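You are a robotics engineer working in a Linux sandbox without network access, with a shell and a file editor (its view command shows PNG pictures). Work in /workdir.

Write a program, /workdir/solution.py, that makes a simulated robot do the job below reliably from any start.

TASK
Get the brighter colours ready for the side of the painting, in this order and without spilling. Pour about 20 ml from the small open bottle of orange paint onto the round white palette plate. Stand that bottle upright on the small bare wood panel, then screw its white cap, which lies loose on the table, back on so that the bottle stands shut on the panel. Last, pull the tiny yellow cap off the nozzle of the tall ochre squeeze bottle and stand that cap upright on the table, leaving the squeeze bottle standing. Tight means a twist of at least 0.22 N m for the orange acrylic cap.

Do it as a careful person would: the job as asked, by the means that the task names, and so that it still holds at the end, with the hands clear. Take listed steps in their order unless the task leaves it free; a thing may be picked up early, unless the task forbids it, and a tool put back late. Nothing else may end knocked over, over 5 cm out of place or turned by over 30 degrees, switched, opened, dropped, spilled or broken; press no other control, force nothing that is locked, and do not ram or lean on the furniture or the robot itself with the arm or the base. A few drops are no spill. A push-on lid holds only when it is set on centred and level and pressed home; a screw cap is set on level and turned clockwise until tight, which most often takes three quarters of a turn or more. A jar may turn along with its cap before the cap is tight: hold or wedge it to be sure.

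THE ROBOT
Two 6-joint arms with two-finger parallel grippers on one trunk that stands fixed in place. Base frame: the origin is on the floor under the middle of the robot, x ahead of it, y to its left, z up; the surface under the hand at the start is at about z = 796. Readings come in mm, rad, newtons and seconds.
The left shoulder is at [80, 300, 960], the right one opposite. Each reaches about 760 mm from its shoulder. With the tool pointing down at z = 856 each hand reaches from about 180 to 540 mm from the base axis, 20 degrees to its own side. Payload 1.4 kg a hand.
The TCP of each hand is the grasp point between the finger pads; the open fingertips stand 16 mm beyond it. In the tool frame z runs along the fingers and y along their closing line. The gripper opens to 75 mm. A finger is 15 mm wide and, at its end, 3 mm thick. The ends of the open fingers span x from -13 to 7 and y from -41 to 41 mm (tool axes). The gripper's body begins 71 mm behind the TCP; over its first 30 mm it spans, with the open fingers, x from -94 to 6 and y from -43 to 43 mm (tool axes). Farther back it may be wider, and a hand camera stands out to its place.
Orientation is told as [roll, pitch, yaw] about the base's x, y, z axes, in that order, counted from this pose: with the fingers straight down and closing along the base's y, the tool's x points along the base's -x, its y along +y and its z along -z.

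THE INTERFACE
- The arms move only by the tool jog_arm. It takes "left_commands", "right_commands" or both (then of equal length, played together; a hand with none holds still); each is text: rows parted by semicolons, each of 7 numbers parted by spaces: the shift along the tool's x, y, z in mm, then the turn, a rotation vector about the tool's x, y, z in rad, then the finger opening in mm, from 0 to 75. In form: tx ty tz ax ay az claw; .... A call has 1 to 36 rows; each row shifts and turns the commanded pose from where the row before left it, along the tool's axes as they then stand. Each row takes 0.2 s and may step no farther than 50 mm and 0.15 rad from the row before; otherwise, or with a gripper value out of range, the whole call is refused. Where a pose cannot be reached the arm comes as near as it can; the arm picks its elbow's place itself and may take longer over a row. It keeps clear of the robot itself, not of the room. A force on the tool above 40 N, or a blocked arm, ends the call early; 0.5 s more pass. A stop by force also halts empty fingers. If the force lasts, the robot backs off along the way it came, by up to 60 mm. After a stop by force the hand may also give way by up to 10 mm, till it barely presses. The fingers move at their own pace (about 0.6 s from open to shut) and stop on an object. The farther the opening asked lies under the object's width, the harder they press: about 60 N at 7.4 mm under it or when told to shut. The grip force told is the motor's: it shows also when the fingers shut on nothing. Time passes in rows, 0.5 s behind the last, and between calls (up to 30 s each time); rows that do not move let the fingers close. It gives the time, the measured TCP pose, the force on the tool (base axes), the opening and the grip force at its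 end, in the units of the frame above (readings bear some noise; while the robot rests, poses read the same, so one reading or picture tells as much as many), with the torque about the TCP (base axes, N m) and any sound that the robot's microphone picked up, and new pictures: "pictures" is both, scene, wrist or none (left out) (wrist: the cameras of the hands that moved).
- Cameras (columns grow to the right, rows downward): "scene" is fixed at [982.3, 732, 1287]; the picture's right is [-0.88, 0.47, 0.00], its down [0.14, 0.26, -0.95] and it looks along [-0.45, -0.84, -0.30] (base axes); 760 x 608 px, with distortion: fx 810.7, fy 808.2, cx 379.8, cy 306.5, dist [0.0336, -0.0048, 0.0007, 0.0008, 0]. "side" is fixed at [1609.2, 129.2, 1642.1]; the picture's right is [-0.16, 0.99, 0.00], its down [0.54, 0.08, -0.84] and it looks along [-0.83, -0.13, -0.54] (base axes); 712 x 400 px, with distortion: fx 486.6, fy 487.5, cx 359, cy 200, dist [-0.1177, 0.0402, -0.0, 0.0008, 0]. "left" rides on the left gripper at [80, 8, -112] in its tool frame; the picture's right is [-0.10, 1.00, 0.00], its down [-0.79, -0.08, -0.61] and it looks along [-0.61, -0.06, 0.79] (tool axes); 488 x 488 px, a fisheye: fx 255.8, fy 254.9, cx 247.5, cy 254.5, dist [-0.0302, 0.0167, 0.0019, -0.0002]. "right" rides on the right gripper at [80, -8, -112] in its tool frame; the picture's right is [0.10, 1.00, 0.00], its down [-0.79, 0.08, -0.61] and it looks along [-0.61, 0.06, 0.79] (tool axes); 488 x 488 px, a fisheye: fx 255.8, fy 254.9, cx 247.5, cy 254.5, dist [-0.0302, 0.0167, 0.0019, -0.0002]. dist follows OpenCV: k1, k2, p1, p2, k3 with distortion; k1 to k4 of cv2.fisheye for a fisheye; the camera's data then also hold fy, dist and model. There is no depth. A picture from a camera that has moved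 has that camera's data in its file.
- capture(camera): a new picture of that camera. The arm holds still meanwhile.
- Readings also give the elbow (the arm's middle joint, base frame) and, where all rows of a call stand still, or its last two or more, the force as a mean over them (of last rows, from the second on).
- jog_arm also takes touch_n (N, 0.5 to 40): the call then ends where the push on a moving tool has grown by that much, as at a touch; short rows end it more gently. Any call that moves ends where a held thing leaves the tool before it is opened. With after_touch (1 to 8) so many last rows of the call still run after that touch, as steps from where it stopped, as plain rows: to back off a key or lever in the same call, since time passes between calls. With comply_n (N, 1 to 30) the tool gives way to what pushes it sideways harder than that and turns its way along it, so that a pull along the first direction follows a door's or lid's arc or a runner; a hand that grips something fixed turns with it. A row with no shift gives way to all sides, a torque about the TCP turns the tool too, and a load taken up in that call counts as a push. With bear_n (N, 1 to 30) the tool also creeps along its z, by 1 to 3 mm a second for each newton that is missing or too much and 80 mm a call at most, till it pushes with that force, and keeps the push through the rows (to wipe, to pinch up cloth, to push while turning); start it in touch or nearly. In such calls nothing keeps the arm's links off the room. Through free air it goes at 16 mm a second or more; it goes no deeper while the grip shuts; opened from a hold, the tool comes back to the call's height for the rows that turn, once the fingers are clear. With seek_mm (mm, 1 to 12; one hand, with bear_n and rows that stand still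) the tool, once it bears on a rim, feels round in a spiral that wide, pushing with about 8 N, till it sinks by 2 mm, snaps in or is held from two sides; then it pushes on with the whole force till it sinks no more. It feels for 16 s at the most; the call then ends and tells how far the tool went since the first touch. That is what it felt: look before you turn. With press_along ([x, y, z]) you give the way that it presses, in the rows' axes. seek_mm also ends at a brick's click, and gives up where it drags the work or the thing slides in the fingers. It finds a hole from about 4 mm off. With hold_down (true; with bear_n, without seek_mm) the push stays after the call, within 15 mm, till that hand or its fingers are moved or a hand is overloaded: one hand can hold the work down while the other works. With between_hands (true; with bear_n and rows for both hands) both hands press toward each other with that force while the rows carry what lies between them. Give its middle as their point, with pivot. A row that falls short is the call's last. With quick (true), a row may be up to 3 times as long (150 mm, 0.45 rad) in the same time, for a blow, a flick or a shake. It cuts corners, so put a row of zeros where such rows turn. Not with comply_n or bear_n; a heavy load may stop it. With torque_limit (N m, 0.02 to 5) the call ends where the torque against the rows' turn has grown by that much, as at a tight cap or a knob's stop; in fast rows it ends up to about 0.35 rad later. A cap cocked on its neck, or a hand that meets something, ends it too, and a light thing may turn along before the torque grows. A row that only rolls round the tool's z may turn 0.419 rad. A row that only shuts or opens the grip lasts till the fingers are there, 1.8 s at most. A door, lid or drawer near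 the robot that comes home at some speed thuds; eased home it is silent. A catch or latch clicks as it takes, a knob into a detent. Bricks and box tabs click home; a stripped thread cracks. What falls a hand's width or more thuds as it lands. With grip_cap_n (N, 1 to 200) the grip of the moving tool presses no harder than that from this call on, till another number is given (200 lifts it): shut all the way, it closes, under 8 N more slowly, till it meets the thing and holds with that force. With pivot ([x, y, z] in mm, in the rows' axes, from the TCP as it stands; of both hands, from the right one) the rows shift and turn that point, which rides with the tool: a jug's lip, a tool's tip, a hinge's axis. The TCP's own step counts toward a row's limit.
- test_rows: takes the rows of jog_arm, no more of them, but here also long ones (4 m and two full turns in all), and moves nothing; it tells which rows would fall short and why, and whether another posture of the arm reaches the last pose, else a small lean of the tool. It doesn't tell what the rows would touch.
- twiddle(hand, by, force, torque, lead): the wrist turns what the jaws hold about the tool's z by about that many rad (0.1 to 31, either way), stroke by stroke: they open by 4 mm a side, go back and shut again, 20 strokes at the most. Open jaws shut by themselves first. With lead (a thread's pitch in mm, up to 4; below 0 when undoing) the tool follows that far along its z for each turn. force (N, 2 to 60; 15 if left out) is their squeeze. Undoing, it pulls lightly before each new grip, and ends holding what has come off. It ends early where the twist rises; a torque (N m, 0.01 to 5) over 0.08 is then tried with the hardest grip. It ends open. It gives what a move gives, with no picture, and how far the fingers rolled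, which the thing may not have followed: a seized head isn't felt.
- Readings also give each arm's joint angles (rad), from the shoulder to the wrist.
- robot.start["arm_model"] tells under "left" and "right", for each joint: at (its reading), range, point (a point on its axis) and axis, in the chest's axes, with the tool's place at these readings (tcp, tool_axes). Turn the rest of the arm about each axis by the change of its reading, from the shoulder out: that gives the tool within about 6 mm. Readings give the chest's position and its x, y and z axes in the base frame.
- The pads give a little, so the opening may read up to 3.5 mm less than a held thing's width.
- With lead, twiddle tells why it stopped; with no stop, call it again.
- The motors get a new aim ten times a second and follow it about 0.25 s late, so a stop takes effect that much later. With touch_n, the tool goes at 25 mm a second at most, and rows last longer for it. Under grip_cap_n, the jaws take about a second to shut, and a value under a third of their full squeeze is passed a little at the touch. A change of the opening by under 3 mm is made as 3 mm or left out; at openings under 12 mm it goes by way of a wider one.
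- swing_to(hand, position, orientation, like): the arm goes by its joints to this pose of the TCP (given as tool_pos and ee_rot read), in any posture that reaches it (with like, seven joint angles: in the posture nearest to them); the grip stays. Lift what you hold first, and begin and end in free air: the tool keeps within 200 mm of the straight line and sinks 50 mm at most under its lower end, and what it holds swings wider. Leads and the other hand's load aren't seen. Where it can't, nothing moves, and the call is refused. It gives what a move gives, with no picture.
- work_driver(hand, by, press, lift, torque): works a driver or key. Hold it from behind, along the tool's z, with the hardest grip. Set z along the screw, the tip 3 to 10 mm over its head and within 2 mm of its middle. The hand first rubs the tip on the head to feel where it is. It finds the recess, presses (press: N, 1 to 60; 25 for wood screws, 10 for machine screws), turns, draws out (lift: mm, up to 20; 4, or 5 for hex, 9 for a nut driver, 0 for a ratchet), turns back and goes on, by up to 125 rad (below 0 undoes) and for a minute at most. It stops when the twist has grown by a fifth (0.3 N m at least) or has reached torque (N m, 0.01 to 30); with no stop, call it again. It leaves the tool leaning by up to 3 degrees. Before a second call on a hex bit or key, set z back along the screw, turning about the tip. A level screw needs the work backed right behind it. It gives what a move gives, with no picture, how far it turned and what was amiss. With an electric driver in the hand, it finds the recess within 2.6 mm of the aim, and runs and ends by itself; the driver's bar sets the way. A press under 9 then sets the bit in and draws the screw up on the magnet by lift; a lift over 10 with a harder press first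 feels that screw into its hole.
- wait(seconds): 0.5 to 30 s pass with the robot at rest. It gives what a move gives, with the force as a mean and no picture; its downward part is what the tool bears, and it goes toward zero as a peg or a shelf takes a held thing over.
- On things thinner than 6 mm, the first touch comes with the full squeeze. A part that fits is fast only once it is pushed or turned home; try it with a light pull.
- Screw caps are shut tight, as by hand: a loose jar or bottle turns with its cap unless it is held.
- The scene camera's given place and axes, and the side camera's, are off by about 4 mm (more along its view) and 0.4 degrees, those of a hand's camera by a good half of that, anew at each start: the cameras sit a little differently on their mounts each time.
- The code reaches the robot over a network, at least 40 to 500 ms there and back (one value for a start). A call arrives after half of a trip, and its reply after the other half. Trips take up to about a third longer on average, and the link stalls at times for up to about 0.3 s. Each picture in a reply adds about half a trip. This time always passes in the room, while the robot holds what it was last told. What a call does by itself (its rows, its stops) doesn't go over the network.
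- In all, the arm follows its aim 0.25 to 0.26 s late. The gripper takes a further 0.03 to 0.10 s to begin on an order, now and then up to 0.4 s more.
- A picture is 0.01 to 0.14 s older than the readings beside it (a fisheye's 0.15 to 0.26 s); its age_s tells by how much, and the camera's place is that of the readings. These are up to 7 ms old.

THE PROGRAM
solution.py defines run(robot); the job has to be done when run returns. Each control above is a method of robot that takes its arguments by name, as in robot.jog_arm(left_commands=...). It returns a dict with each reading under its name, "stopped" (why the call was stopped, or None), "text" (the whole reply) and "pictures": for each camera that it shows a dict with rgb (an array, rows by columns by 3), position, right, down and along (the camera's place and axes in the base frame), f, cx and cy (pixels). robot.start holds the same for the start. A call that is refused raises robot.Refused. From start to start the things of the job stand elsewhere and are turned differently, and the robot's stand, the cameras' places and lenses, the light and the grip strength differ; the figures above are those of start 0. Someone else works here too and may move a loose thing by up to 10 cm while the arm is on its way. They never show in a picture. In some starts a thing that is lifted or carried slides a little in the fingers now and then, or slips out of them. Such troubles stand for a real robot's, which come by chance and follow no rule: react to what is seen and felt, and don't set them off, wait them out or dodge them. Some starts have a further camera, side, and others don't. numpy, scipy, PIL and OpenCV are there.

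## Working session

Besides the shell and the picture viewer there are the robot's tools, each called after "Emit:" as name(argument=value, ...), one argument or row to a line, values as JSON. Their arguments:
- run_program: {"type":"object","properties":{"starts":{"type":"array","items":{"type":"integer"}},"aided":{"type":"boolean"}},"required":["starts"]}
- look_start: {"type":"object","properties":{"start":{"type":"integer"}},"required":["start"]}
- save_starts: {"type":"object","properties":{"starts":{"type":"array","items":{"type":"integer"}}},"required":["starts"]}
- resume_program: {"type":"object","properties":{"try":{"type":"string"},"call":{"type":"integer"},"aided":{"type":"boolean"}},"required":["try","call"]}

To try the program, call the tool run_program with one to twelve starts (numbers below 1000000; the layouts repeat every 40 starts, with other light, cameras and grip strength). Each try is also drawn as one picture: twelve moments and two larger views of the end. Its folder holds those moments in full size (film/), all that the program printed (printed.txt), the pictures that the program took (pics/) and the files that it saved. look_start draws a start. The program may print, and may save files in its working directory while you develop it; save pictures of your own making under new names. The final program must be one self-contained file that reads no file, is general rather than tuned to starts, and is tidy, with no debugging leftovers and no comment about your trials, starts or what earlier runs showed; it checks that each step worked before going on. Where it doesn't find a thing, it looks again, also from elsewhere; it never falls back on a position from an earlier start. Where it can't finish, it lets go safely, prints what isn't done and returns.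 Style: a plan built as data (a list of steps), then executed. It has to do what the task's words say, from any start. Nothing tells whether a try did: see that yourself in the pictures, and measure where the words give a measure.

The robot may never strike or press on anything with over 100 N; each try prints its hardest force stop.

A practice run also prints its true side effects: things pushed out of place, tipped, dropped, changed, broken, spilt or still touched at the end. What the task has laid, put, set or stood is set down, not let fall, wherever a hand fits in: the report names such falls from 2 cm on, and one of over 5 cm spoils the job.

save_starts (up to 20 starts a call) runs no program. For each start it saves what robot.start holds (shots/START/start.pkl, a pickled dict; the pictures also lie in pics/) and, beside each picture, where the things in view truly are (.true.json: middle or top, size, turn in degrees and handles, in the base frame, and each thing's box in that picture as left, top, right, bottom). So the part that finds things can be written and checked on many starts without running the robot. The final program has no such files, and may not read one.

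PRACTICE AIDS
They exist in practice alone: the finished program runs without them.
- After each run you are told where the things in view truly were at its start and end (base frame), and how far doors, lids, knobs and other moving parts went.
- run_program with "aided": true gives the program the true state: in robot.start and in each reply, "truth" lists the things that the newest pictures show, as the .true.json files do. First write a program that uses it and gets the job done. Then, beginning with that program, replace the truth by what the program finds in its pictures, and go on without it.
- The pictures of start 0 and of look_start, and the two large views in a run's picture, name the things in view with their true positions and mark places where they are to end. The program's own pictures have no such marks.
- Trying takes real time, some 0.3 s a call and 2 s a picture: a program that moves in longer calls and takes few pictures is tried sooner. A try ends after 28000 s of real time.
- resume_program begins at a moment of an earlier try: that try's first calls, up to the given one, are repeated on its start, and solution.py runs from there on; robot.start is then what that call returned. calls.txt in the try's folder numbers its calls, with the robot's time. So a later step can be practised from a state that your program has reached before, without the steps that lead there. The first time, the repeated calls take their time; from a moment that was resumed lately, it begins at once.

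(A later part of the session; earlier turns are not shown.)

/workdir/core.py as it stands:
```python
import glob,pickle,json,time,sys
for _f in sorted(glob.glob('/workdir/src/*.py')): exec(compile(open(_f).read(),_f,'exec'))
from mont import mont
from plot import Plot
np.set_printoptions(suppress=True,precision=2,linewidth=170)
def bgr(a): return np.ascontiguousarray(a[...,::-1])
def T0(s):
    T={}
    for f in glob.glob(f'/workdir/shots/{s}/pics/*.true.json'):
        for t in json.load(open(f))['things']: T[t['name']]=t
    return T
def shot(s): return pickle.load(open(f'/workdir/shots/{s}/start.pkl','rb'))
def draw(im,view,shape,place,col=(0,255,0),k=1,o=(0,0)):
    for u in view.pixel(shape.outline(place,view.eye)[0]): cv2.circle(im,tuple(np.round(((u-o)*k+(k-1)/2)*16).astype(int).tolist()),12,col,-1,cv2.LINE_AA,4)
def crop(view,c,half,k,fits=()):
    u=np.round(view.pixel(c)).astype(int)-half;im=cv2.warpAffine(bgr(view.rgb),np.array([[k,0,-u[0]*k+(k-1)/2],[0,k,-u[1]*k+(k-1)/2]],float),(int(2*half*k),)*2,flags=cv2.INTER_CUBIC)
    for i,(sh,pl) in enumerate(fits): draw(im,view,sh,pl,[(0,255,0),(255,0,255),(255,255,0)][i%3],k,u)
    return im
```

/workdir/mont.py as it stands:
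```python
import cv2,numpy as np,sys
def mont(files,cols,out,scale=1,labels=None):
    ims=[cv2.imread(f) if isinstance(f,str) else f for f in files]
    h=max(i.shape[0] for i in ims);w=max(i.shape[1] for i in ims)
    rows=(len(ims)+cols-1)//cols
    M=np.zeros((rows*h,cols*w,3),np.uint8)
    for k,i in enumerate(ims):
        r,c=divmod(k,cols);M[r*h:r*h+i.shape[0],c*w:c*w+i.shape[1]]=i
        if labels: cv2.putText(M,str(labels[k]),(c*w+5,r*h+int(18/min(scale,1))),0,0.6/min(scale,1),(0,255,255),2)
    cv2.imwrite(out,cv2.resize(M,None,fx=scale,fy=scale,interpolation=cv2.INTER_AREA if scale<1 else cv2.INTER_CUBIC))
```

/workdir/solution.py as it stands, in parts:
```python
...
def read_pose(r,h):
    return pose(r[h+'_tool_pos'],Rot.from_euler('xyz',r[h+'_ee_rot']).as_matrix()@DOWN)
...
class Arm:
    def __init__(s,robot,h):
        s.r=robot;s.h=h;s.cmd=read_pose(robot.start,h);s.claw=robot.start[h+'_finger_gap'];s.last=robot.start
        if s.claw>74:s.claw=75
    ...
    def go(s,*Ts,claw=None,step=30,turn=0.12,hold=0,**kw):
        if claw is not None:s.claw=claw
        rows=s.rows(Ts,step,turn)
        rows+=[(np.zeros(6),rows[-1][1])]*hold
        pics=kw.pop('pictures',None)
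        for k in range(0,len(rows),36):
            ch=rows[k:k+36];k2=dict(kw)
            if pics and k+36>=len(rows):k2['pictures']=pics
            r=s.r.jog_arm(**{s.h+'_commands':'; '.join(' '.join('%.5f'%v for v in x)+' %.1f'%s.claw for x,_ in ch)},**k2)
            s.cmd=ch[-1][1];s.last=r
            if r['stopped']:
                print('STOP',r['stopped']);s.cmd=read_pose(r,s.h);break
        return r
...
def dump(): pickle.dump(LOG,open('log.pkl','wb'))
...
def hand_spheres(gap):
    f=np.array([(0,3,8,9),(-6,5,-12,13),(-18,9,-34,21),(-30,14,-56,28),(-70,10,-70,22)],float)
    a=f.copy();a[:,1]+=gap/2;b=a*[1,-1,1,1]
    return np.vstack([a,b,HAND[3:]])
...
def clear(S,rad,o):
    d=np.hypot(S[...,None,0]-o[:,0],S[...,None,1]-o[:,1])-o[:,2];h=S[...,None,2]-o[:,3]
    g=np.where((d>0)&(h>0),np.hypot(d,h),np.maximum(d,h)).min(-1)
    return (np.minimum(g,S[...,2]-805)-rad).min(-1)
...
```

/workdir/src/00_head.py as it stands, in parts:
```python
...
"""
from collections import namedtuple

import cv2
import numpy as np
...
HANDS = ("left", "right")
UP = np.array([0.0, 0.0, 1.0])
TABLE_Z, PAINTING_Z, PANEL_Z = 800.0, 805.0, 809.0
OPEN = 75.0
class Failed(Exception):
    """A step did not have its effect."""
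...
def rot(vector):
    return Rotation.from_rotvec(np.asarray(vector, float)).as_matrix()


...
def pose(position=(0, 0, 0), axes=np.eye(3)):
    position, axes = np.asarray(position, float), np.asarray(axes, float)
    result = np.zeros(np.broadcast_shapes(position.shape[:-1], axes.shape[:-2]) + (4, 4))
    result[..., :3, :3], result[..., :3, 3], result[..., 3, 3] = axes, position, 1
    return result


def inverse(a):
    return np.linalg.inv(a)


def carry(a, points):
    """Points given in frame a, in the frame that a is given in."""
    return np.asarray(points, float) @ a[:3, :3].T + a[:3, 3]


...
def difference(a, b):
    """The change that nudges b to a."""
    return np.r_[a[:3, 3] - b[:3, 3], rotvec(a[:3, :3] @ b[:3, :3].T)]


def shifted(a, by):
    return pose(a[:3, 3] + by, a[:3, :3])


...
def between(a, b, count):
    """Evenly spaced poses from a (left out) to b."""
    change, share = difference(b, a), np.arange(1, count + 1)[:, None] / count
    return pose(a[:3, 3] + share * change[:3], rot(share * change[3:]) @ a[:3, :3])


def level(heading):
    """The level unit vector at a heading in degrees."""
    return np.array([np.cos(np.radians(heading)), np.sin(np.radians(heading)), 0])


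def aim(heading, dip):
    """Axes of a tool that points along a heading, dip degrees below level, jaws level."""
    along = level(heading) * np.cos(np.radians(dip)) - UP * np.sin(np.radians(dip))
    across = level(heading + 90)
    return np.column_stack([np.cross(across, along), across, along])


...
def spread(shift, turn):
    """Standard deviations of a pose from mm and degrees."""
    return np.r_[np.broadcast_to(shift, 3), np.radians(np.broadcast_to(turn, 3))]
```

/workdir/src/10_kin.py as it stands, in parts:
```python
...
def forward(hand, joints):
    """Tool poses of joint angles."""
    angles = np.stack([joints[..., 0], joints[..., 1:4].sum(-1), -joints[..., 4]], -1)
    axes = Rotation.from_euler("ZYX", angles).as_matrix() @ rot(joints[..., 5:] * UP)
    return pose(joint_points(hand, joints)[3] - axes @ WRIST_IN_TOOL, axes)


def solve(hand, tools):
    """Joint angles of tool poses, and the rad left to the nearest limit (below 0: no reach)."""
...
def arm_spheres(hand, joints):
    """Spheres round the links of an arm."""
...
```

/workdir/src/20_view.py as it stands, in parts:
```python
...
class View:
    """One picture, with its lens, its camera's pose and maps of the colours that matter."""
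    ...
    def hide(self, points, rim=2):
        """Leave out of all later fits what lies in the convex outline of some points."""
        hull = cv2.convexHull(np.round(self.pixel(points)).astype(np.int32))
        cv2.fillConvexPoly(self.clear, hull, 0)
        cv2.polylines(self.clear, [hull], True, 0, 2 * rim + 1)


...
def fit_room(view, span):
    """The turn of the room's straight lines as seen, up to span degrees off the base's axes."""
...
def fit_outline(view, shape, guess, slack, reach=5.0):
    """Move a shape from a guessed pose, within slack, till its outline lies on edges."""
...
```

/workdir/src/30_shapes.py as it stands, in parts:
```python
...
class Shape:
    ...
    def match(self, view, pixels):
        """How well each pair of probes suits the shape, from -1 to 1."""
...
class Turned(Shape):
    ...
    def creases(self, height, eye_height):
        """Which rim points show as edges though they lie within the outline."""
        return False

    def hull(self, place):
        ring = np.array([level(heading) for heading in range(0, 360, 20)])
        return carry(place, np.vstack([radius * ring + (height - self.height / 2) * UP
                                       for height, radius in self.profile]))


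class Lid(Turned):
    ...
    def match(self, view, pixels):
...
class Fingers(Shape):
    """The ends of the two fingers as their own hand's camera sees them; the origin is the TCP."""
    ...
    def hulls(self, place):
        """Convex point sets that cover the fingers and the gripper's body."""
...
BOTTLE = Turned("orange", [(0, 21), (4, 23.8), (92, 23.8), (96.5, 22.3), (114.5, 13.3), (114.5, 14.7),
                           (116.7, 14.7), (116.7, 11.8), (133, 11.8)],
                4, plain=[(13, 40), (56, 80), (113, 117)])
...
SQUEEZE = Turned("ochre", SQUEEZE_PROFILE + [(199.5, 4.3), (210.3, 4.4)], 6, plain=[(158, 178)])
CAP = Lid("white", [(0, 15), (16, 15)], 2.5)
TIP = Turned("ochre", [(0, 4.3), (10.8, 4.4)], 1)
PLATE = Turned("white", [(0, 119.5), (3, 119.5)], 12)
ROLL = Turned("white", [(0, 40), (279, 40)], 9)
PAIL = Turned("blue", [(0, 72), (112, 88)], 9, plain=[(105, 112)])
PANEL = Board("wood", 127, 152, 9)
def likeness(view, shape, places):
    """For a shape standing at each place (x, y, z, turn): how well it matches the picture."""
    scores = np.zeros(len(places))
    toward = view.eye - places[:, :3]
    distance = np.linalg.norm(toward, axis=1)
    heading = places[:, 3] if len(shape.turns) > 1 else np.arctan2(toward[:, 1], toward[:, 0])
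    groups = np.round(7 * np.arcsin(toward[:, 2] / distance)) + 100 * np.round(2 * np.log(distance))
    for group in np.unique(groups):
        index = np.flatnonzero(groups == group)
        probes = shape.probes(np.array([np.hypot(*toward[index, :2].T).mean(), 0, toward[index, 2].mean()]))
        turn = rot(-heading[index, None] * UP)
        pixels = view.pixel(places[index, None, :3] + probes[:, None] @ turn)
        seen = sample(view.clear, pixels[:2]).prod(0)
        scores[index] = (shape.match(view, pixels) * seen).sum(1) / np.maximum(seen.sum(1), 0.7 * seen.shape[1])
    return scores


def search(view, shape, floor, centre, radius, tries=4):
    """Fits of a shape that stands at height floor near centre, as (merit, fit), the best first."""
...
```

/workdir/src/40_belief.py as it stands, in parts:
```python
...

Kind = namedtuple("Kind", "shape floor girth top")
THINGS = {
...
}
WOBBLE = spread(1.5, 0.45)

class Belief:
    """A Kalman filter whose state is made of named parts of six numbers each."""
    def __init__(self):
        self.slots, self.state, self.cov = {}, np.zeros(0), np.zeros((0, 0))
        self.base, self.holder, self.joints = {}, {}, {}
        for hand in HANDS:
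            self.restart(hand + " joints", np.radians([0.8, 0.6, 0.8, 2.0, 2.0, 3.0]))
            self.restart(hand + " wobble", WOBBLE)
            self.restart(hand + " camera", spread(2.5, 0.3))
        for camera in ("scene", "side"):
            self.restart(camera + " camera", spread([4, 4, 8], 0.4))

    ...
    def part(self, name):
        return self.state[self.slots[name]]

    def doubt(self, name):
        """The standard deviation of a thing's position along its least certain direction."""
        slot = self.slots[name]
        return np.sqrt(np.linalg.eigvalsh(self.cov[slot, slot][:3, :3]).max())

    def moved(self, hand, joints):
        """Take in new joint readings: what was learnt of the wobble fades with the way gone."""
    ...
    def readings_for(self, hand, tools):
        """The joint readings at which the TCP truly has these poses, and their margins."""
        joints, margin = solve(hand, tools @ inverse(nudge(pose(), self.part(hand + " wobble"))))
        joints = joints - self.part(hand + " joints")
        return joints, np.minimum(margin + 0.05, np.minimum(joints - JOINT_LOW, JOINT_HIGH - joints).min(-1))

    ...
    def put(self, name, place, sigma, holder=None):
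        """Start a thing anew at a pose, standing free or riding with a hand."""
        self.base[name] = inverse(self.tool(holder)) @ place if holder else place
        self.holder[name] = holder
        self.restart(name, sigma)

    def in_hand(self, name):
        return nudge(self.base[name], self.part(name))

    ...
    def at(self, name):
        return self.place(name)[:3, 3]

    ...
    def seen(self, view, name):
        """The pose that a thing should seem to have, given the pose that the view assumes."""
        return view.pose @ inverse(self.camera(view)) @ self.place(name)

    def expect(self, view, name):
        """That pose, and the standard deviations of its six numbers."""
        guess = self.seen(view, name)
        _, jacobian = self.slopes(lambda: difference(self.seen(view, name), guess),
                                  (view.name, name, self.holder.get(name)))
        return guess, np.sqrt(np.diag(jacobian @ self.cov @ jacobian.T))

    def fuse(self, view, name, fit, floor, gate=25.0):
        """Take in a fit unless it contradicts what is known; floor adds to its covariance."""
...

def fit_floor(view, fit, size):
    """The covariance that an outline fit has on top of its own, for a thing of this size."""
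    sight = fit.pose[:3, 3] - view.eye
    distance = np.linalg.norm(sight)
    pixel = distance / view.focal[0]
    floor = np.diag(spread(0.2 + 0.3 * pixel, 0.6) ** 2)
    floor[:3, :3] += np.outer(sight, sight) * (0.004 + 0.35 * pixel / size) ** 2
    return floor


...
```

```bash
cd /workdir; sed -i 's/\[(0, 119.5), (3, 119.5)\]/[(0, 122.5), (3, 122.5)]/' src/30_shapes.py
python3 - <<'E'
s=open('/workdir/src/40_belief.py').read()
a=s.index('Kind = namedtuple');b=s.index('WOBBLE =')
s=s[:a]+'''# floor: the height that the shape stands at; proof: the evidence needed to count it as found;
# bulk: upright cylinders (radius, top above the table) that the arms keep clear of.
Kind = namedtuple("Kind", "shape floor proof bulk")
THINGS = {
    "bottle": Kind(BOTTLE, PAINTING_Z, 0.6, [(24, 110), (15, 142)]),
    "squeeze": Kind(SQUEEZE, TABLE_Z, 0.6, [(32, 155), (15, 180), (6, 211)]),
    "plate": Kind(PLATE, TABLE_Z + 26, 0.6, [(122, 33)]),
    "panel": Kind(PANEL, TABLE_Z, 0.65, []),
    "pail": Kind(PAIL, TABLE_Z, 0.6, [(92, 210)]),
    "roll": Kind(ROLL, TABLE_Z, 0.9, [(58, 280)]),
    "cap": Kind(CAP, TABLE_Z, 0.8, [(15, 16)]),
    "tip": Kind(TIP, TABLE_Z, 0.8, [(5, 11)]),
}
WORK_MIDDLE, WORK_RADIUS = (600, -200), 480
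'''+s[b:]
a=s.index('def fit_floor')
s=s[:a]+'''def fit_floor(view, fit, shape):
    """The covariance that an outline fit has on top of its own."""
    sight = fit.pose[:3, 3] - view.eye
    pixel = np.linalg.norm(sight) / view.focal[0]
    floor = np.diag(spread(0.2 + 0.3 * pixel, 0.6) ** 2)
    floor[:3, :3] += np.outer(sight, sight) * (0.004 + 0.35 * pixel / shape.radius) ** 2
    return floor


Sighting = namedtuple("Sighting", "view weight fit cov")


def agreeing(sightings, first):
    """The weightiest sighting of each view that may be of the same thing as the first."""
    chosen = {id(first.view): first}
    for other in sorted(sightings, key=lambda sighting: -sighting.weight):
        gap = other.fit.pose[:3, 3] - first.fit.pose[:3, 3]
        if gap @ np.linalg.solve(other.cov + first.cov, gap) < 9:
            chosen.setdefault(id(other.view), other)
    return list(chosen.values())


class Sight:
    """Turns pictures into knowledge."""

    def __init__(self, belief):
        self.belief, self.sure = belief, set()
        self.sightings = {name: [] for name in THINGS}

    def open_view(self, name, picture, opening=None):
        """A view with the best known pose; for a hand's camera, refined by fingers and room."""
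        belief, view = self.belief, View(name, picture)
        view.pose = belief.camera(view)
        if name not in HANDS:
            return view
        fingers = Fingers(opening)
        if opening > OPEN - 1:
            guess, sigma = belief.expect(view, name)
            fit = fit_outline(view, fingers, guess, spread(4, 0.3), 2 + 1.5 * sigma[:3].max())
            if fit and fit.share > 0.8:
                belief.fuse(view, name, fit, np.diag(spread(0.6, 1) ** 2))
        for points in fingers.hulls(belief.tool(name)):
            view.hide(points)
        sigma = belief.expect(view, "room")[1][3:]
        fit = fit_room(view, min(2 + 3 * np.degrees(sigma.max()), 11))
        if fit and fit.count >= 20:
            belief.fuse(view, "room", fit, np.diag(spread(1, 0.2) ** 2), 16)
        return view

    def shaded(self, view, name):
        """The view without the parts where other known things stand in front of a thing."""
        belief, view = self.belief, copy(view)
        view.clear, view.pose = view.clear.copy(), belief.camera(view)
        for other in self.sure & {"bottle", "squeeze"} - {name}:
            nearer = (np.linalg.norm(belief.at(other)[:2] - view.eye[:2])
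                      < np.linalg.norm(belief.at(name)[:2] - view.eye[:2]))
            if nearer or name in ("panel", "plate"):
                view.hide(THINGS[other].shape.hull(belief.place(other)))
        return view

    def track(self, view, name, shape=None, least=0.65):
        """Fit a thing where it is thought to be; tell whether it is there."""
        shape, view = shape or THINGS[name].shape, self.shaded(view, name)
        guess, sigma = self.belief.expect(view, name)
        pixel = np.linalg.norm(guess[:3, 3] - view.eye) / view.focal[0]
        reach = np.clip(1.5 + sigma[:3].max() / pixel, 2, 8)
        fit = fit_outline(view, shape, guess, 3 * sigma + spread(2, 1), reach)
        return bool(fit and fit.share >= least
                    and self.belief.fuse(view, name, fit, fit_floor(view, fit, shape)))

    def notice(self, view, name):
        """Find a standing thing where it was, else anywhere; tell whether the view shows it."""
        kind, sightings = THINGS[name], self.sightings[name]
        if name in self.sure and self.track(view, name):
            sightings.clear()
            return True
        view.pose = self.belief.camera(view)
        for merit, fit in search(view, kind.shape, kind.floor, WORK_MIDDLE, WORK_RADIUS):
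            sight = fit.pose[:3, 3] - view.eye
            if merit > 0.9 and abs(fit.pose[2, 3] - kind.floor - kind.shape.height / 2) < 30:
                cov = np.outer(sight, sight) * 0.04 ** 2 + np.eye(3) * (4 + 0.01 * np.linalg.norm(sight)) ** 2
                sightings.append(Sighting(view, merit - 0.9, fit, cov))
        groups = [agreeing(sightings, sighting) for sighting in sightings]
        best = max(groups, key=lambda group: sum(one.weight for one in group), default=[])
        proven = sum(one.weight for one in best) >= kind.proof and any(one.view is view for one in best)
        if proven or best and name not in self.sure:
            weights = [inverse(one.cov) * one.weight for one in best]
            middle = np.linalg.solve(sum(weights), sum(w @ one.fit.pose[:3, 3] for w, one in zip(weights, best)))
            axes = max(best, key=lambda one: one.weight).fit.pose[:3, :3]
            place = pose([*middle[:2], kind.floor + kind.shape.height / 2],
                         rot(UP * np.arctan2(axes[1, 0], axes[0, 0])))
            self.belief.put(name, place, spread([20, 20, 1.5], [2, 2, 5] if name == "plate" else [0.2, 0.2, 5]))
        if proven:
            self.sure.add(name)
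            sightings.clear()
            self.track(view, name)
        return proven
'''
open('/workdir/src/40_belief.py','w').write(s)
s=open('/workdir/src/00_head.py').read()
s=s.replace("from collections import namedtuple\n","from collections import namedtuple\nfrom copy import copy\n")
open('/workdir/src/00_head.py','w').write(s)
E
cat > src/50_arm.py <<'E'


# ---------------------------------------------------------------- moving an arm

FRICTION = np.radians([0.22, 0.6, 0.55, 0.5, 0.4, 0.3])      # how far a joint trails its command
STIFFNESS = np.array([80, 80, 50, 20, 10, 10]) * 1e3         # N mm for each rad
ROW_SHIFT, ROW_TURN, CALL_ROWS = 45.0, 0.14, 36


def steps_between(a, b, shift, turn):
    change = difference(b, a)
    return max(1, int(np.ceil(max(np.linalg.norm(change[:3]) / shift, np.linalg.norm(change[3:]) / turn))))


def trace(poses, shift, turn):
    """Poses along the straight ways through the given ones, the first left out."""
    return np.concatenate([between(a, b, steps_between(a, b, shift, turn))
                           for a, b in zip(poses[:-1], poses[1:])])


class Arm:
    """One soft arm: brings its TCP to true poses by making up for friction, load and offsets."""

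    def __init__(self, robot, hand, belief):
        self.robot, self.hand, self.belief = robot, hand, belief
        self.opening, self.load, self.drag = OPEN, 0.0, np.zeros(6)
        self.command = read_pose(robot.start, hand)
        self.read(robot.start)

    def read(self, reply):
        self.reply, self.gap = reply, reply[self.hand + "_finger_gap"]
        self.joints = solve(self.hand, read_pose(reply, self.hand))[0]
        self.belief.moved(self.hand, self.joints)

    @property
    def tool(self):
        return self.belief.tool(self.hand)

    def give(self, joints):
        """The joint turns that make up for one newton hanging from the TCP."""
        rise = forward(self.hand, joints + 1e-4 * np.eye(6))[:, 2, 3] - forward(self.hand, joints)[2, 3]
        return rise / 1e-4 / STIFFNESS

    def send(self, commands, rest=0, **options):
        """Command these poses, then rest for some rows; return why the arm stopped, or None."""
        commands = trace([self.command, *commands], ROW_SHIFT, ROW_TURN)
        commands = list(commands) + [commands[-1]] * rest
        for first in range(0, len(commands), CALL_ROWS):
            rows = []
            for command in commands[first:first + CALL_ROWS]:
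                step = difference(inverse(self.command) @ command, pose())
                rows.append(" ".join(f"{value:.5f}" for value in [*step, self.opening]))
                self.command = command
            self.read(self.robot.jog_arm(**{self.hand + "_commands": "; ".join(rows)}, **options))
            if self.reply["stopped"]:
                self.command = forward(self.hand, self.joints + self.load * self.give(self.joints))
                return self.reply["stopped"]
        return None

    def follow(self, tools, load=None, **options):
        """Go through true poses, one a row, while the load in newtons changes to a new one."""
        load = self.load if load is None else load
        before = self.joints
        strain = (solve(self.hand, self.command)[0] - before
                  - FRICTION * self.drag - self.load * self.give(before))
        commands = []
        for joints, weight in zip(self.belief.readings_for(self.hand, np.array(tools))[0],
                                  np.linspace(self.load, load, len(tools) + 1)[1:]):
            self.drag = np.clip(self.drag + (joints - before) / 0.002, -1, 1)
            commands.append(forward(self.hand, joints + FRICTION * self.drag + weight * self.give(joints) + strain))
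            before = joints
        self.load = load
        return self.send(commands, **options)

    def go(self, *goals, pace=25.0, **options):
        """Go straight to each goal in turn, by pace mm a row."""
        if not self.load:
            self.command = forward(self.hand, self.joints + FRICTION * self.drag)
        stopped = self.follow(trace([self.tool, *goals], pace, pace / 250), **options)
        if stopped:
            raise Failed(f"the {self.hand} arm was stopped: {stopped}")

    def off(self, goal):
        """How far the TCP is from a goal, in mm, with each degree of turn counted as one."""
        change = difference(goal, self.tool)
        return max(np.linalg.norm(change[:3]), np.degrees(np.linalg.norm(change[3:])))

    def settle(self, goal, within=1.5, tries=4):
        for _ in range(tries):
            if self.off(goal) > within:
                self.go(goal, pace=10)

    def grip(self, opening, force=200):
        self.opening = opening
        self.send([self.command], rest=4, grip_cap_n=force)


# ---------------------------------------------------------------- keeping clear

class Space:
    """Measures the room round an arm and finds ways through it."""

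    def __init__(self, belief, arms):
        self.belief, self.arms = belief, arms
        self.random = np.random.default_rng(0)

    def spheres(self, hand, tools, joints, opening):
        """Spheres round an arm, its hand and what that carries."""
        belief, own = self.belief, [hand_spheres(opening)]
        for name in belief.base:
            if belief.holder[name] == hand:
                shape = THINGS[name].shape
                reach = max(shape.height / 2 - 0.8 * shape.radius, 0)
                centres = carry(belief.in_hand(name), np.linspace(-reach, reach, 5)[:, None] * UP)
                own.append(np.column_stack([centres, np.full(5, shape.radius)]))
        own = np.vstack(own)
        centres = tools[..., None, :3, 3] + own[:, :3] @ np.swapaxes(tools[..., :3, :3], -1, -2)
        own = np.concatenate([centres, 0 * centres[..., :1] + own[:, 3:]], -1)
        return np.concatenate([arm_spheres(hand, joints), own], -2)

    def room(self, hand, tools, opening=None, ignore=()):
        """The least clearance at each tool pose; nearness to a joint's limit counts too."""
        belief = self.belief
        joints, margin = belief.readings_for(hand, tools)
        spheres = self.spheres(hand, tools, joints + belief.part(hand + " joints"),
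                               opening or self.arms[hand].gap)
        centres, radii = spheres[..., :3], spheres[..., 3]
        gaps = np.full(radii.shape, 200.0) if "table" in ignore else centres[..., 2] - PANEL_Z
        for name in belief.base:
            if name not in ignore and not belief.holder[name]:
                away = np.linalg.norm(centres[..., :2] - belief.at(name)[:2], axis=-1)
                for radius, top in THINGS[name].bulk:
                    out = away - radius - min(belief.doubt(name), 20)
                    up = centres[..., 2] - TABLE_Z - top
                    gaps = np.minimum(gaps, np.where((out > 0) & (up > 0), np.hypot(out, up), np.maximum(out, up)))
        for other, arm in self.arms.items():
            if other != hand and other not in ignore:
                for *centre, radius in self.spheres(other, arm.tool, solve(other, arm.tool)[0], arm.gap):
                    gaps = np.minimum(gaps, np.linalg.norm(centres - centre, axis=-1) - radius)
        gaps[..., 3:] = np.minimum(gaps[..., 3:], np.maximum(centres[..., 3:, 0] - 130, centres[..., 3:, 2] - 1050))
        return np.minimum((gaps - radii).min(-1), (margin - 0.03) * 400)

    def route(self, hand, goal, ignore=(), wanted=30.0):
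        """Poses to go through to a goal. A load keeps the lean that it has at the two ends."""
        start = self.arms[hand].tool
        ends = np.array([start, goal])
        at_ends = np.minimum(self.room(hand, ends, ignore=ignore), wanted) - 3

        def spare(ways):
            """For each straight way, by how much its clearance exceeds what it has to have."""
            tools = np.array([between(a, b, 16) for a, b in ways])
            gone = np.linalg.norm(tools[:, :, None, :3, 3] - ends[:, :3, 3], axis=-1)
            needed = np.minimum((at_ends + 0.2 * np.maximum(gone - 15, 0)).min(-1), wanted)
            return (self.room(hand, tools, ignore=ignore) - needed).min(1)

        options = [(spare([ends])[0], [])]
        if options[0][0] < 0:
            vias = between(start, goal, 11)[self.random.integers(0, 11, 500)]
            vias[:, :3, 3] += self.random.normal([-20, 0, 60], [80, 70, 60], (500, 3))
            vias[:, :3, :3] = rot(self.random.normal(0, 0.3, (500, 1)) * UP) @ vias[:, :3, :3]
            vias = vias[self.room(hand, vias, ignore=ignore) > wanted]
            length = np.linalg.norm(vias[:, None, :3, 3] - ends[:, :3, 3], axis=-1).sum(1)
            vias = vias[np.argsort(length)[:90]]
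            if len(vias):
                out, home = spare([(start, via) for via in vias]), spare([(via, goal) for via in vias])
                options += [(min(out[k], home[k]), [via]) for k, via in enumerate(vias)]
                if max(option[0] for option in options) < 0:
                    pairs = [(i, k) for i in np.argsort(-np.minimum(out, 0), kind="stable")[:10]
                             for k in np.argsort(-np.minimum(home, 0), kind="stable")[:10]]
                    across = spare([vias[[i, k]] for i, k in pairs])
                    options += [(min(out[i], middle, home[k]), [vias[i], vias[k]])
                                for (i, k), middle in zip(pairs, across)]
        margin, vias = max(options, key=lambda option: min(option[0], 0))
        if margin < -0.7 * wanted:
            raise Failed(f"no clear way for the {hand} arm")
        return [*vias, goal]
E
cat > src/60_job.py <<'E'


# ---------------------------------------------------------------- the robot at work

# Poses from which the right hand's camera overlooks the table: position, heading, dip.
LOOKOUTS = [((400, -270, 1080), 0, 60), ((420, -130, 1060), -25, 50), ((440, -340, 1060), 15, 72),
            ((470, -170, 1080), -50, 55), ((380, -100, 1080), 20, 60), ((520, -180, 1100), -20, 45),
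            ((350, -200, 1100), -30, 70)]


class Job:
    """The robot, what it knows, and the moves and looks that all steps share."""

    def __init__(self, robot):
        self.robot, self.belief = robot, Belief()
        self.sight = Sight(self.belief)
        self.arms = {hand: Arm(robot, hand, self.belief) for hand in HANDS}
        self.left, self.right = self.arms["left"], self.arms["right"]
        self.space = Space(self.belief, self.arms)
        self.fixed = [name for name in ("scene", "side") if name in robot.start["pictures"]]

    def look(self, camera):
        picture = self.robot.capture(camera=camera)["pictures"][camera]
        return self.sight.open_view(camera, picture, self.arms[camera].gap if camera in HANDS else None)

    def standing(self, *names):
        return [name for name in names if not self.belief.holder.get(name)]

    def travel(self, arm, goal, ignore=(), pace=25.0):
        """Go to a goal round all things, after a look whether the bottles stand where they did."""
        view = self.look("scene")
        for name in self.standing("bottle", "squeeze"):
            self.sight.notice(view, name)
        arm.go(*self.space.route(arm.hand, goal, ignore), pace=pace)

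    def lookouts(self):
        """Go to each free lookout in turn and give the view from there."""
        for position, heading, dip in LOOKOUTS:
            tool = pose(position, aim(heading, dip))
            if self.space.room("right", tool) > 35:
                self.travel(self.right, tool)
                yield self.look("right")

    def find(self, name):
        """Find a thing that is not where it was: from here, then from the lookouts."""
        for camera in ["right", *self.fixed]:
            if self.sight.notice(self.look(camera), name):
                return
        if not any(self.sight.notice(view, name) for view in self.lookouts()):
            raise Failed(f"the {name} was not found")

    def best(self, hand, options, what, least=0.0, **rules):
        """Of options (cost, poses), the one with most room after its cost."""
        room = self.space.room(hand, np.array([poses for _, poses in options]), **rules).min(1)
        index = np.argmax(np.minimum(room, 40) - [cost for cost, _ in options])
        if room[index] < least:
            raise Failed(f"there is no room to {what}")
        return options[index][1]


def survey(job):
    """Find all things, and calibrate the right arm on the way."""
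    names = [name for name in THINGS if name != "tip"]
    views = [job.sight.open_view(camera, job.robot.start["pictures"][camera], OPEN)
             for camera in [*job.fixed, *HANDS]]
    for view in views:
        if view.name != "left":
            for name in names:
                if view.name == "right" or name != "cap":
                    job.sight.notice(view, name)
    job.right.go(shifted(job.right.tool, 90 * UP - 20 * level(0)))
    for count, view in enumerate(job.lookouts(), 1):
        for name in names:
            job.sight.notice(view, name)
        if count >= 3 and job.sight.sure >= set(names):
            break
    missing = {"bottle", "squeeze", "plate", "panel", "cap"} - job.sight.sure
    if missing:
        raise Failed("not found: " + ", ".join(sorted(missing)))
E
cat > src/90_run.py <<'E'


PLAN = [
    ("find the things", survey, {}),
]


def run(robot):
    job = Job(robot)
    for index, (title, step, arguments) in enumerate(PLAN):
        try:
            step(job, **arguments)
        except (Failed, robot.Refused) as error:
            print(f"Could not {title}: {error}.")
            print("Not done:", "; ".join(later for later, _, _ in PLAN[index:]))
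            return
    print("All done.")
E
cat > dev/trace.py <<'E'


# ======== practice only ========
import pickle as _pk, threading as _th, os as _os, sys as _sys, faulthandler as _fh, time as _tm, traceback as _tb, copy as _cp
np.set_printoptions(suppress=True,precision=1,linewidth=200)
_NAMES={'bottle':'orange acrylic bottle','squeeze':'yellow paint squeeze bottle','cap':'orange acrylic cap','panel':'bare wood panel','plate':'palette plate','roll':'paper towel roll','tip':'nozzle cap','pail':'water pail'}
_LOG=[];_TRUTH={};_J=[None];_N=[0];_OUT=[]
def _p(*a): _OUT.append(' '.join(str(x) for x in a))
class _Spy:
    def __init__(s,r): s._r=r;s.start=r.start;s.Refused=r.Refused;s._note('start',{},r.start)
    def _note(s,k,kw,r):
        for t in r.get('truth',[]) or []: _TRUTH[t['name']]=t
        r=dict(r)
        if 'pictures' in r: r['pictures']={n:{**p,'rgb':cv2.imencode('.png',p['rgb'])[1]} for n,p in r['pictures'].items()}
        _LOG.append(('call',k,kw,r))
    def __getattr__(s,k):
        def f(**kw):
            r=getattr(s._r,k)(**kw);_N[0]+=1;s._note(k,kw,r);return r
        return f
def _wrap(cls,name,after):
    f=getattr(cls,name)
    def g(self,*a,**k):
        r=f(self,*a,**k);after(self,r,*a,**k);return r
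    setattr(cls,name,g)
def _a_send(s,r,*a,**k):
    qc=solve(s.hand,s.command)[0];_LOG.append(('send',s.hand,qc,s.joints,s.drag.copy(),s.load,r))
    _p(' #%d'%_N[0],s.hand[0],'t',s.reply['time'],'tcp',s.tool[:3,3],'cmd-q',np.degrees(qc-s.joints),'gap',s.gap,'F',s.reply[s.hand+'_wrist_force'],'M',s.reply[s.hand+'_wrist_torque'],{a:b for a,b in k.items() if a!='rest'} or '',r or '')
_wrap(Arm,'send',_a_send)
def _a_go(s,r,*g,**k): _OUT[-1]+=' off %s'%(difference(g[-1],s.tool)*[1,1,1,57.3,57.3,57.3])
_wrap(Arm,'go',_a_go)
_fuse=Belief.fuse
def _fuse2(s,view,name,fit,floor,gate=25.):
    m=difference(fit.pose,s.seen(view,name))*[1,1,1,57.3,57.3,57.3];r=_fuse(s,view,name,fit,floor,gate)
    _p('   fuse #%d'%_N[0],view.name,name,'share %.2f n %d'%(fit.share,fit.count),m,'' if r else 'REJECTED');_LOG.append(('fuse',_N[0],view.name,name,fit,r));return r
Belief.fuse=_fuse2
def _a_notice(s,r,view,name):
    if not r:_p('   notice #%d'%_N[0],view.name,name,'no',[(round(o.weight,2),o.fit.pose[:2,3].round().tolist()) for o in s.sightings[name] if o.view is view])
_wrap(Sight,'notice',_a_notice)
_wrap(Belief,'put',lambda s,r,name,place,*a,**k:_p('   put',name,place[:3,3],a[1:] or k))
_wrap(Space,'route',lambda s,r,*a,**k:_p('   route',[x[:3,3].round().tolist() for x in r]))
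_init=Job.__init__
def _init2(s,r): _J[0]=s;_init(s,r)
Job.__init__=_init2
def _errors():
    b=_J[0].belief;o=[]
    for n in b.base:
        t=_TRUTH.get(_NAMES.get(n))
        if t and 'centre' in t: o.append('%s %s'%(n,(b.at(n)-t['centre']).round().astype(int).tolist()))
    return ' '.join(o)
def _stepper(title,step):
    def f(job,**k):
        st={a:v for a,v in vars(job).items() if a not in('robot','arms','left','right','space','sight')}
        arms={h:{a:v for a,v in vars(m).items() if a not in('robot','belief','reply')} for h,m in job.arms.items()}
        _LOG.append(('state',title,_N[0],_pk.dumps(({a:(vars(v) if a=='belief' else v) for a,v in st.items()},arms,set(job.sight.sure)))))
        _p('==',title,'call',_N[0]);t=_tm.time();c=_N[0]
        try: return step(job,**k)
        except Failed as e: _p('FAILED',e);print('  failed:',title,'-',e,'(call %d)'%_N[0]);raise
        finally:
            _p('-- err',_errors(),'| %.0fs'%(_tm.time()-t),*[h[0]+str(np.degrees(job.belief.part(h+' joints'))) for h in HANDS])
    return f
PLAN=[(p[0],_stepper(*p[:2]),*p[2:]) for p in PLAN]
_run=run
def _save():
    open('trace.txt','w').write('\n'.join(_OUT)+'\n');_pk.dump([tuple(tuple(v) if isinstance(v,Fit) else v for v in e) for e in _LOG],open('log.pkl','wb'))
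def run(robot,_limit=2400):
    def bark():
        print('WATCHDOG',flush=True);_save();_fh.dump_traceback(file=_sys.__stderr__);_os._exit(3)
    for x in(_LOG,_OUT,_TRUTH):x.clear()
    _N[0]=0;tm=_th.Timer(_limit,bark);tm.daemon=True;tm.start()
    try: _run(_Spy(robot))
    except Exception: print(_tb.format_exc()[-1200:]);_p(_tb.format_exc())
    finally: tm.cancel();_save()
E
cat > build.sh <<'E'
#!/bin/bash
# build.sh [clean | extra files...]
cd /workdir
if [ "$1" = clean ]; then cat src/*.py > solution.py; else cat src/*.py "$@" dev/trace.py > solution.py; fi
python3 -m py_compile solution.py && wc -l solution.py
E
chmod +x build.sh; ./build.sh
cat > fake.py <<'E'
"dry run: integrates rows, returns start pictures"
import sys,os
from core import *
class Fake:
    class Refused(Exception):pass
    def __init__(s,n):
        s.start=shot(n);s.start['truth']=list(T0(n).values());s.T={h:read_pose(s.start,h) for h in HANDS};s.n=0;s.r=dict(s.start);s.r['stopped']=None
    def jog_arm(s,**k):
        s.n+=1
        for h in s.T:
            for row in k.get(h+'_commands','').split(';'):
                if row.strip():
                    v=np.array(row.split(),float);s.T[h]=s.T[h]@pose(v[:3],rot(v[3:6]));s.r[h+'_finger_gap']=v[6]
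            s.r[h+'_tool_pos']=list(s.T[h][:3,3]);s.r[h+'_ee_rot']=list(Rotation.from_matrix(s.T[h][:3,:3]@aim(0,90).T).as_euler('xyz'))
        return dict(s.r)
    def __getattr__(s,k): return lambda **kw:dict(s.r)
if __name__=='__main__':
    src=open('/workdir/solution.py').read();os.makedirs('/tmp/fk',exist_ok=True);os.chdir('/tmp/fk')
    for n in sys.argv[1:]:
        g={'__name__':'sol'};exec(compile(src,'/workdir/solution.py','exec'),g);t=time.time();f=Fake(int(n));g['run'](f);print(n,'calls',f.n,time.time()-t)
E
timeout 300 python3 fake.py 24; head -70 /tmp/fk/trace.txt | cut -c1-200
```

```text
1194 solution.py
rkdir/solution.py", line 1006, in route
    options = [(spare([ends])[0], [])]
                ~~~~~^^^^^^^^
  File "/workdir/solution.py", line 1004, in spare
    return (self.room(hand, tools, ignore=ignore) - needed).min(1)
            ~~~~~~~~~^^^^^^^^^^^^^^^^^^^^^^^^^^^^
  File "/workdir/solution.py", line 974, in room
    joints, margin = belief.readings_for(hand, tools)
                     ~~~~~~~~~~~~~~~~~~~^^^^^^^^^^^^^
  File "/workdir/solution.py", line 686, in readings_for
    joints, margin = solve(hand, tools @ inverse(nudge(pose(), self.part(hand + " wobble"))))
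                     ~~~~~^^^^^^^^^^^^^^^^^^^^^^^^^^^^^^^^^^^^^^^^^^^^^^^^^^^^^^^^^^^^^^^^^^^
  File "/workdir/solution.py", line 156, in solve
    local = rot(-first[..., None] * UP) @ tools[..., :3, :3]
            ~~~^^^^^^^^^^^^^^^^^^^^^^^^
  File "/workdir/solution.py", line 43, in rot
    return Rotation.from_rotvec(np.asarray(vector, float)).as_matrix()
           ~~~~~~~~~~~~~~~~~~~~^^^^^^^^^^^^^^^^^^^^^^^^^^^
  File "scipy/spatial/transform/_rotation.pyx", line 1280, in scipy.spatial.transform._rotation.Rotation.from_rotvec
ValueError: Expected `rot_vec` to have shape (3,) or (N, 3), got (1, 16, 3)

24 calls 1 6.326026916503906
== find the things call 0
   fuse #0 left left share 0.89 n 105 [-0.8 -1.2 -1.1  0.3 -0.1 -0.1] 
   fuse #0 left room share 0.51 n 195 [ 0.  -0.  -0.  -0.8 -1.6 -4.9] 
   fuse #0 right right share 0.97 n 115 [-0.  -1.   1.2  0.1 -0.1 -0.1] 
   fuse #0 right room share 0.38 n 130 [ 0.   0.   0.  -1.1  0.2  2.3] 
   put bottle [737.  -91.5 871.5] {}
   fuse #0 scene bottle share 0.94 n 123 [-1.7 -2.7 -5.6  0.3 -0.4 -0. ] 
   put squeeze [ 490.7 -359.6  905.1] {}
   fuse #0 scene squeeze share 1.00 n 146 [ 1.   1.4 -3.2 -0.7  0.2 -0.1] 
   put plate [ 605.5 -497.2  827.5] {}
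   fuse #0 scene plate share 1.00 n 91 [-0.4 -0.9 -3.3 -0.2 -1.6  0. ] 
   put panel [ 550.6 -221.   804.5] {}
   notice #0 scene panel no [(np.float64(0.64), [551.0, -221.0]), (np.float64(0.28), [536.0, -236.0])]
   put pail [ 366.6 -612.7  856. ] {}
   notice #0 scene pail no [(np.float64(0.14), [367.0, -613.0])]
   put roll [ 370.8 -411.6  939.5] {}
   notice #0 scene roll no [(np.float64(0.19), [371.0, -412.0]), (np.float64(0.12), [383.0, -405.0]), (np.float64(0.09), [306.0, -500.0])]
   fuse #0 side bottle share 0.92 n 117 [-7.2 -6.4  8.8 -3.4  1.1  1.1] 
   fuse #0 side squeeze share 0.87 n 103 [  2.1  18.4 -24.8   1.   -0.2   0.1] 
   fuse #0 side plate share 0.96 n 133 [-3.8 -6.2 -3.1 -0.7 -0.5 -0.4] 
   put panel [ 554.6 -214.3  804.5] {}
   fuse #0 side panel share 0.94 n 64 [  3.6  19.3 -23.7   2.3  -1.    0.4] 
   put pail [ 366.6 -612.7  856. ] {}
   notice #0 side pail no []
   put roll [ 380.3 -391.2  939.5] {}
   notice #0 side roll no [(np.float64(0.38), [381.0, -399.0]), (np.float64(0.33), [529.0, -553.0]), (np.float64(0.19), [388.0, -455.0]), (np.float64(0.14), [716.0, -222.0])]
   notice #0 right bottle no []
   fuse #0 right squeeze share 0.87 n 68 [ 2.3  5.6 -5.9  3.6 -0.6 -0.6] REJECTED
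   notice #0 right squeeze no [(np.float64(0.39), [491.0, -350.0]), (np.float64(0.3), [506.0, -364.0])]
   notice #0 right plate no []
   notice #0 right panel no [(np.float64(0.07), [503.0, 162.0]), (np.float64(0.03), [447.0, 192.0])]
   put pail [ 366.6 -612.7  856. ] {}
   notice #0 right pail no []
   put roll [ 380.3 -391.2  939.5] {}
   notice #0 right roll no []
   put cap [ 446.2 -189.7  808. ] {}
   fuse #0 right cap share 0.94 n 79 [-0.2  0.1 -3.1  2.5 -1.3 -0.4] 
 #1 r t 0.0 tcp [ 368.8 -216.5  982. ] cmd-q [-0.  0. -0.  0.  0. -0.] gap 75.0 F [-0.2, 0.2, -0.3] M [0.01, 0.0, 0.05]   off [ 0.4 -1.3 -5.4 -0.1  0.6  0.1]
   fuse #2 scene bottle share 0.94 n 123 [-1.3 -2.1 -1.5  0.  -0.2 -0. ] 
   fuse #2 scene squeeze share 1.00 n 146 [-1.6 -2.1 -0.8 -0.9  0.3 -0.1] 
-- err bottle [3, 2, 1] squeeze [2, -2, 3] plate [3, 0, 10] panel [5, 5, 0] pail [-35, -63, 0] roll [-7, 0, 0] cap [5, 10, 0] | 6s l[ 0.3  0.1  0.2  1.2  0.7 -4.4] r[-0.1 -0.2 -0.2  0.1  0.9  2.1]
Traceback (most recent call last):
  File "/workdir/solution.py", line 1192, in run
    try: _run(_Spy(robot))
         ~~~~^^^^^^^^^^^^^
  File "/workdir/solution.py", line 1117, in run
    step(job, **arguments)
    ~~~~^^^^^^^^^^^^^^^^^^
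  File "/workdir/solution.py", line 1178, in f
    try: return step(job,**k)
                ~~~~^^^^^^^^^
  File "/workdir/solution.py", line 1098, in survey
    for count, view in enumerate(job.lookouts(), 1):
                       ~~~~~~~~~^^^^^^^^^^^^^^^^^^^
  File "/workdir/solution.py", line 1067, in lookouts
    self.travel(self.right, tool)
    ~~~~~~~~~~~^^^^^^^^^^^^^^^^^^
  File "/workdir/solution.py", line 1060, in travel
    arm.go(*self.space.route(arm.hand, goal, ignore), pace=pace)
            ~~~~~~~~~~~~~~~~^^^^^^^^^^^^^^^^^^^^^^^^
  File "/workdir/solution.py", line 1145, in g
    r=f(self,*a,**k);after(self,r,*a,**k);return r
  File "/workdir/solution.py", line 1006, in route
    options = [(spare([ends])[0], [])]
                ~~~~~^^^^^^^^
  File "/workdir/solution.py", line 1004, in spare
    return (self.room(hand, tools, ignore=ignore) - needed).min(1)
            ~~~~~~~~~^^^^^^^^^^^^^^^^^^^^^^^^^^^^
  File "/workdir/solution.py", line 974, in room
    joints, margin = belief.readings_for(hand, tools)/workdir/solution.py:592: RuntimeWarning: invalid value encountered in divide
```

```bash
cd /workdir; cat > ed.py <<'E'
def rep(f,*pairs):
    f='/workdir/'+(f if '/' in f else 'src/'+f);s=open(f).read()
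    for a,b in zip(pairs[::2],pairs[1::2]):
        assert s.count(a)==1,(s.count(a),a);s=s.replace(a,b)
    open(f,'w').write(s)
E
python3 - <<'E'
from ed import rep
rep('00_head.py','''    return Rotation.from_rotvec(np.asarray(vector, float)).as_matrix()
''','''    vector = np.array(vector, float)
    return Rotation.from_rotvec(vector.reshape(-1, 3)).as_matrix().reshape(vector.shape + (3,))
''')
rep('30_shapes.py','''scores[index] = (shape.match(view, pixels) * seen).sum(1) / np.maximum(seen.sum(1), 0.7 * seen.shape[1])''','''scores[index] = (shape.match(view, pixels) * seen).sum(1) / np.maximum(seen.sum(1), 0.7 * seen.shape[1] + 1)''')
rep('40_belief.py','''        self.base, self.holder, self.joints = {}, {}, {}
''','''        self.base, self.holder, self.joints, self.watchers = {}, {}, {}, {}
''','''        self.holder[name] = holder
''','''        self.holder[name], self.watchers[name] = holder, set()
''','''            return False
        gain =''','''            return False
        if view.name not in HANDS:
            if view.name in self.watchers[name]:      # a fixed camera only repeats its errors
                return True
            self.watchers[name].add(view.name)
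        gain =''','''    floor = np.diag(spread(0.2 + 0.3 * pixel, 0.6) ** 2)
''','''    floor = np.diag(spread(0.2 + 0.3 * pixel, 1.5) ** 2)
''')
E
./build.sh; timeout 300 python3 fake.py 24; tail -3 /tmp/fk/trace.txt | cut -c1-200; wc -l src/*
```

```text
1199 solution.py
All done.
24 calls 4 8.509519338607788
   notice #10 right roll no [(np.float64(0.05), [1003.0, -16.0]), (np.float64(0.01), [363.0, -371.0])]
   fuse #10 right cap share 0.93 n 78 [-0.4  0.4  0.1  1.6 -1.2 -0.3] 
-- err bottle [6, -3, 0] squeeze [4, -8, 2] plate [6, -6, 10] panel [10, -3, 1] pail [-35, -63, 0] roll [-7, 0, 0] cap [5, -2, 0] | 8s l[ 0.3  0.1  0.2  1.2  0.7 -4.4] r[-1.3 -0.2 -0.6  0.7 -0.   0.5]
  112 src/00_head.py
   83 src/10_kin.py
  191 src/20_view.py
  230 src/30_shapes.py
  239 src/40_belief.py
  176 src/50_arm.py
   79 src/60_job.py
   17 src/90_run.py
 1127 total
```

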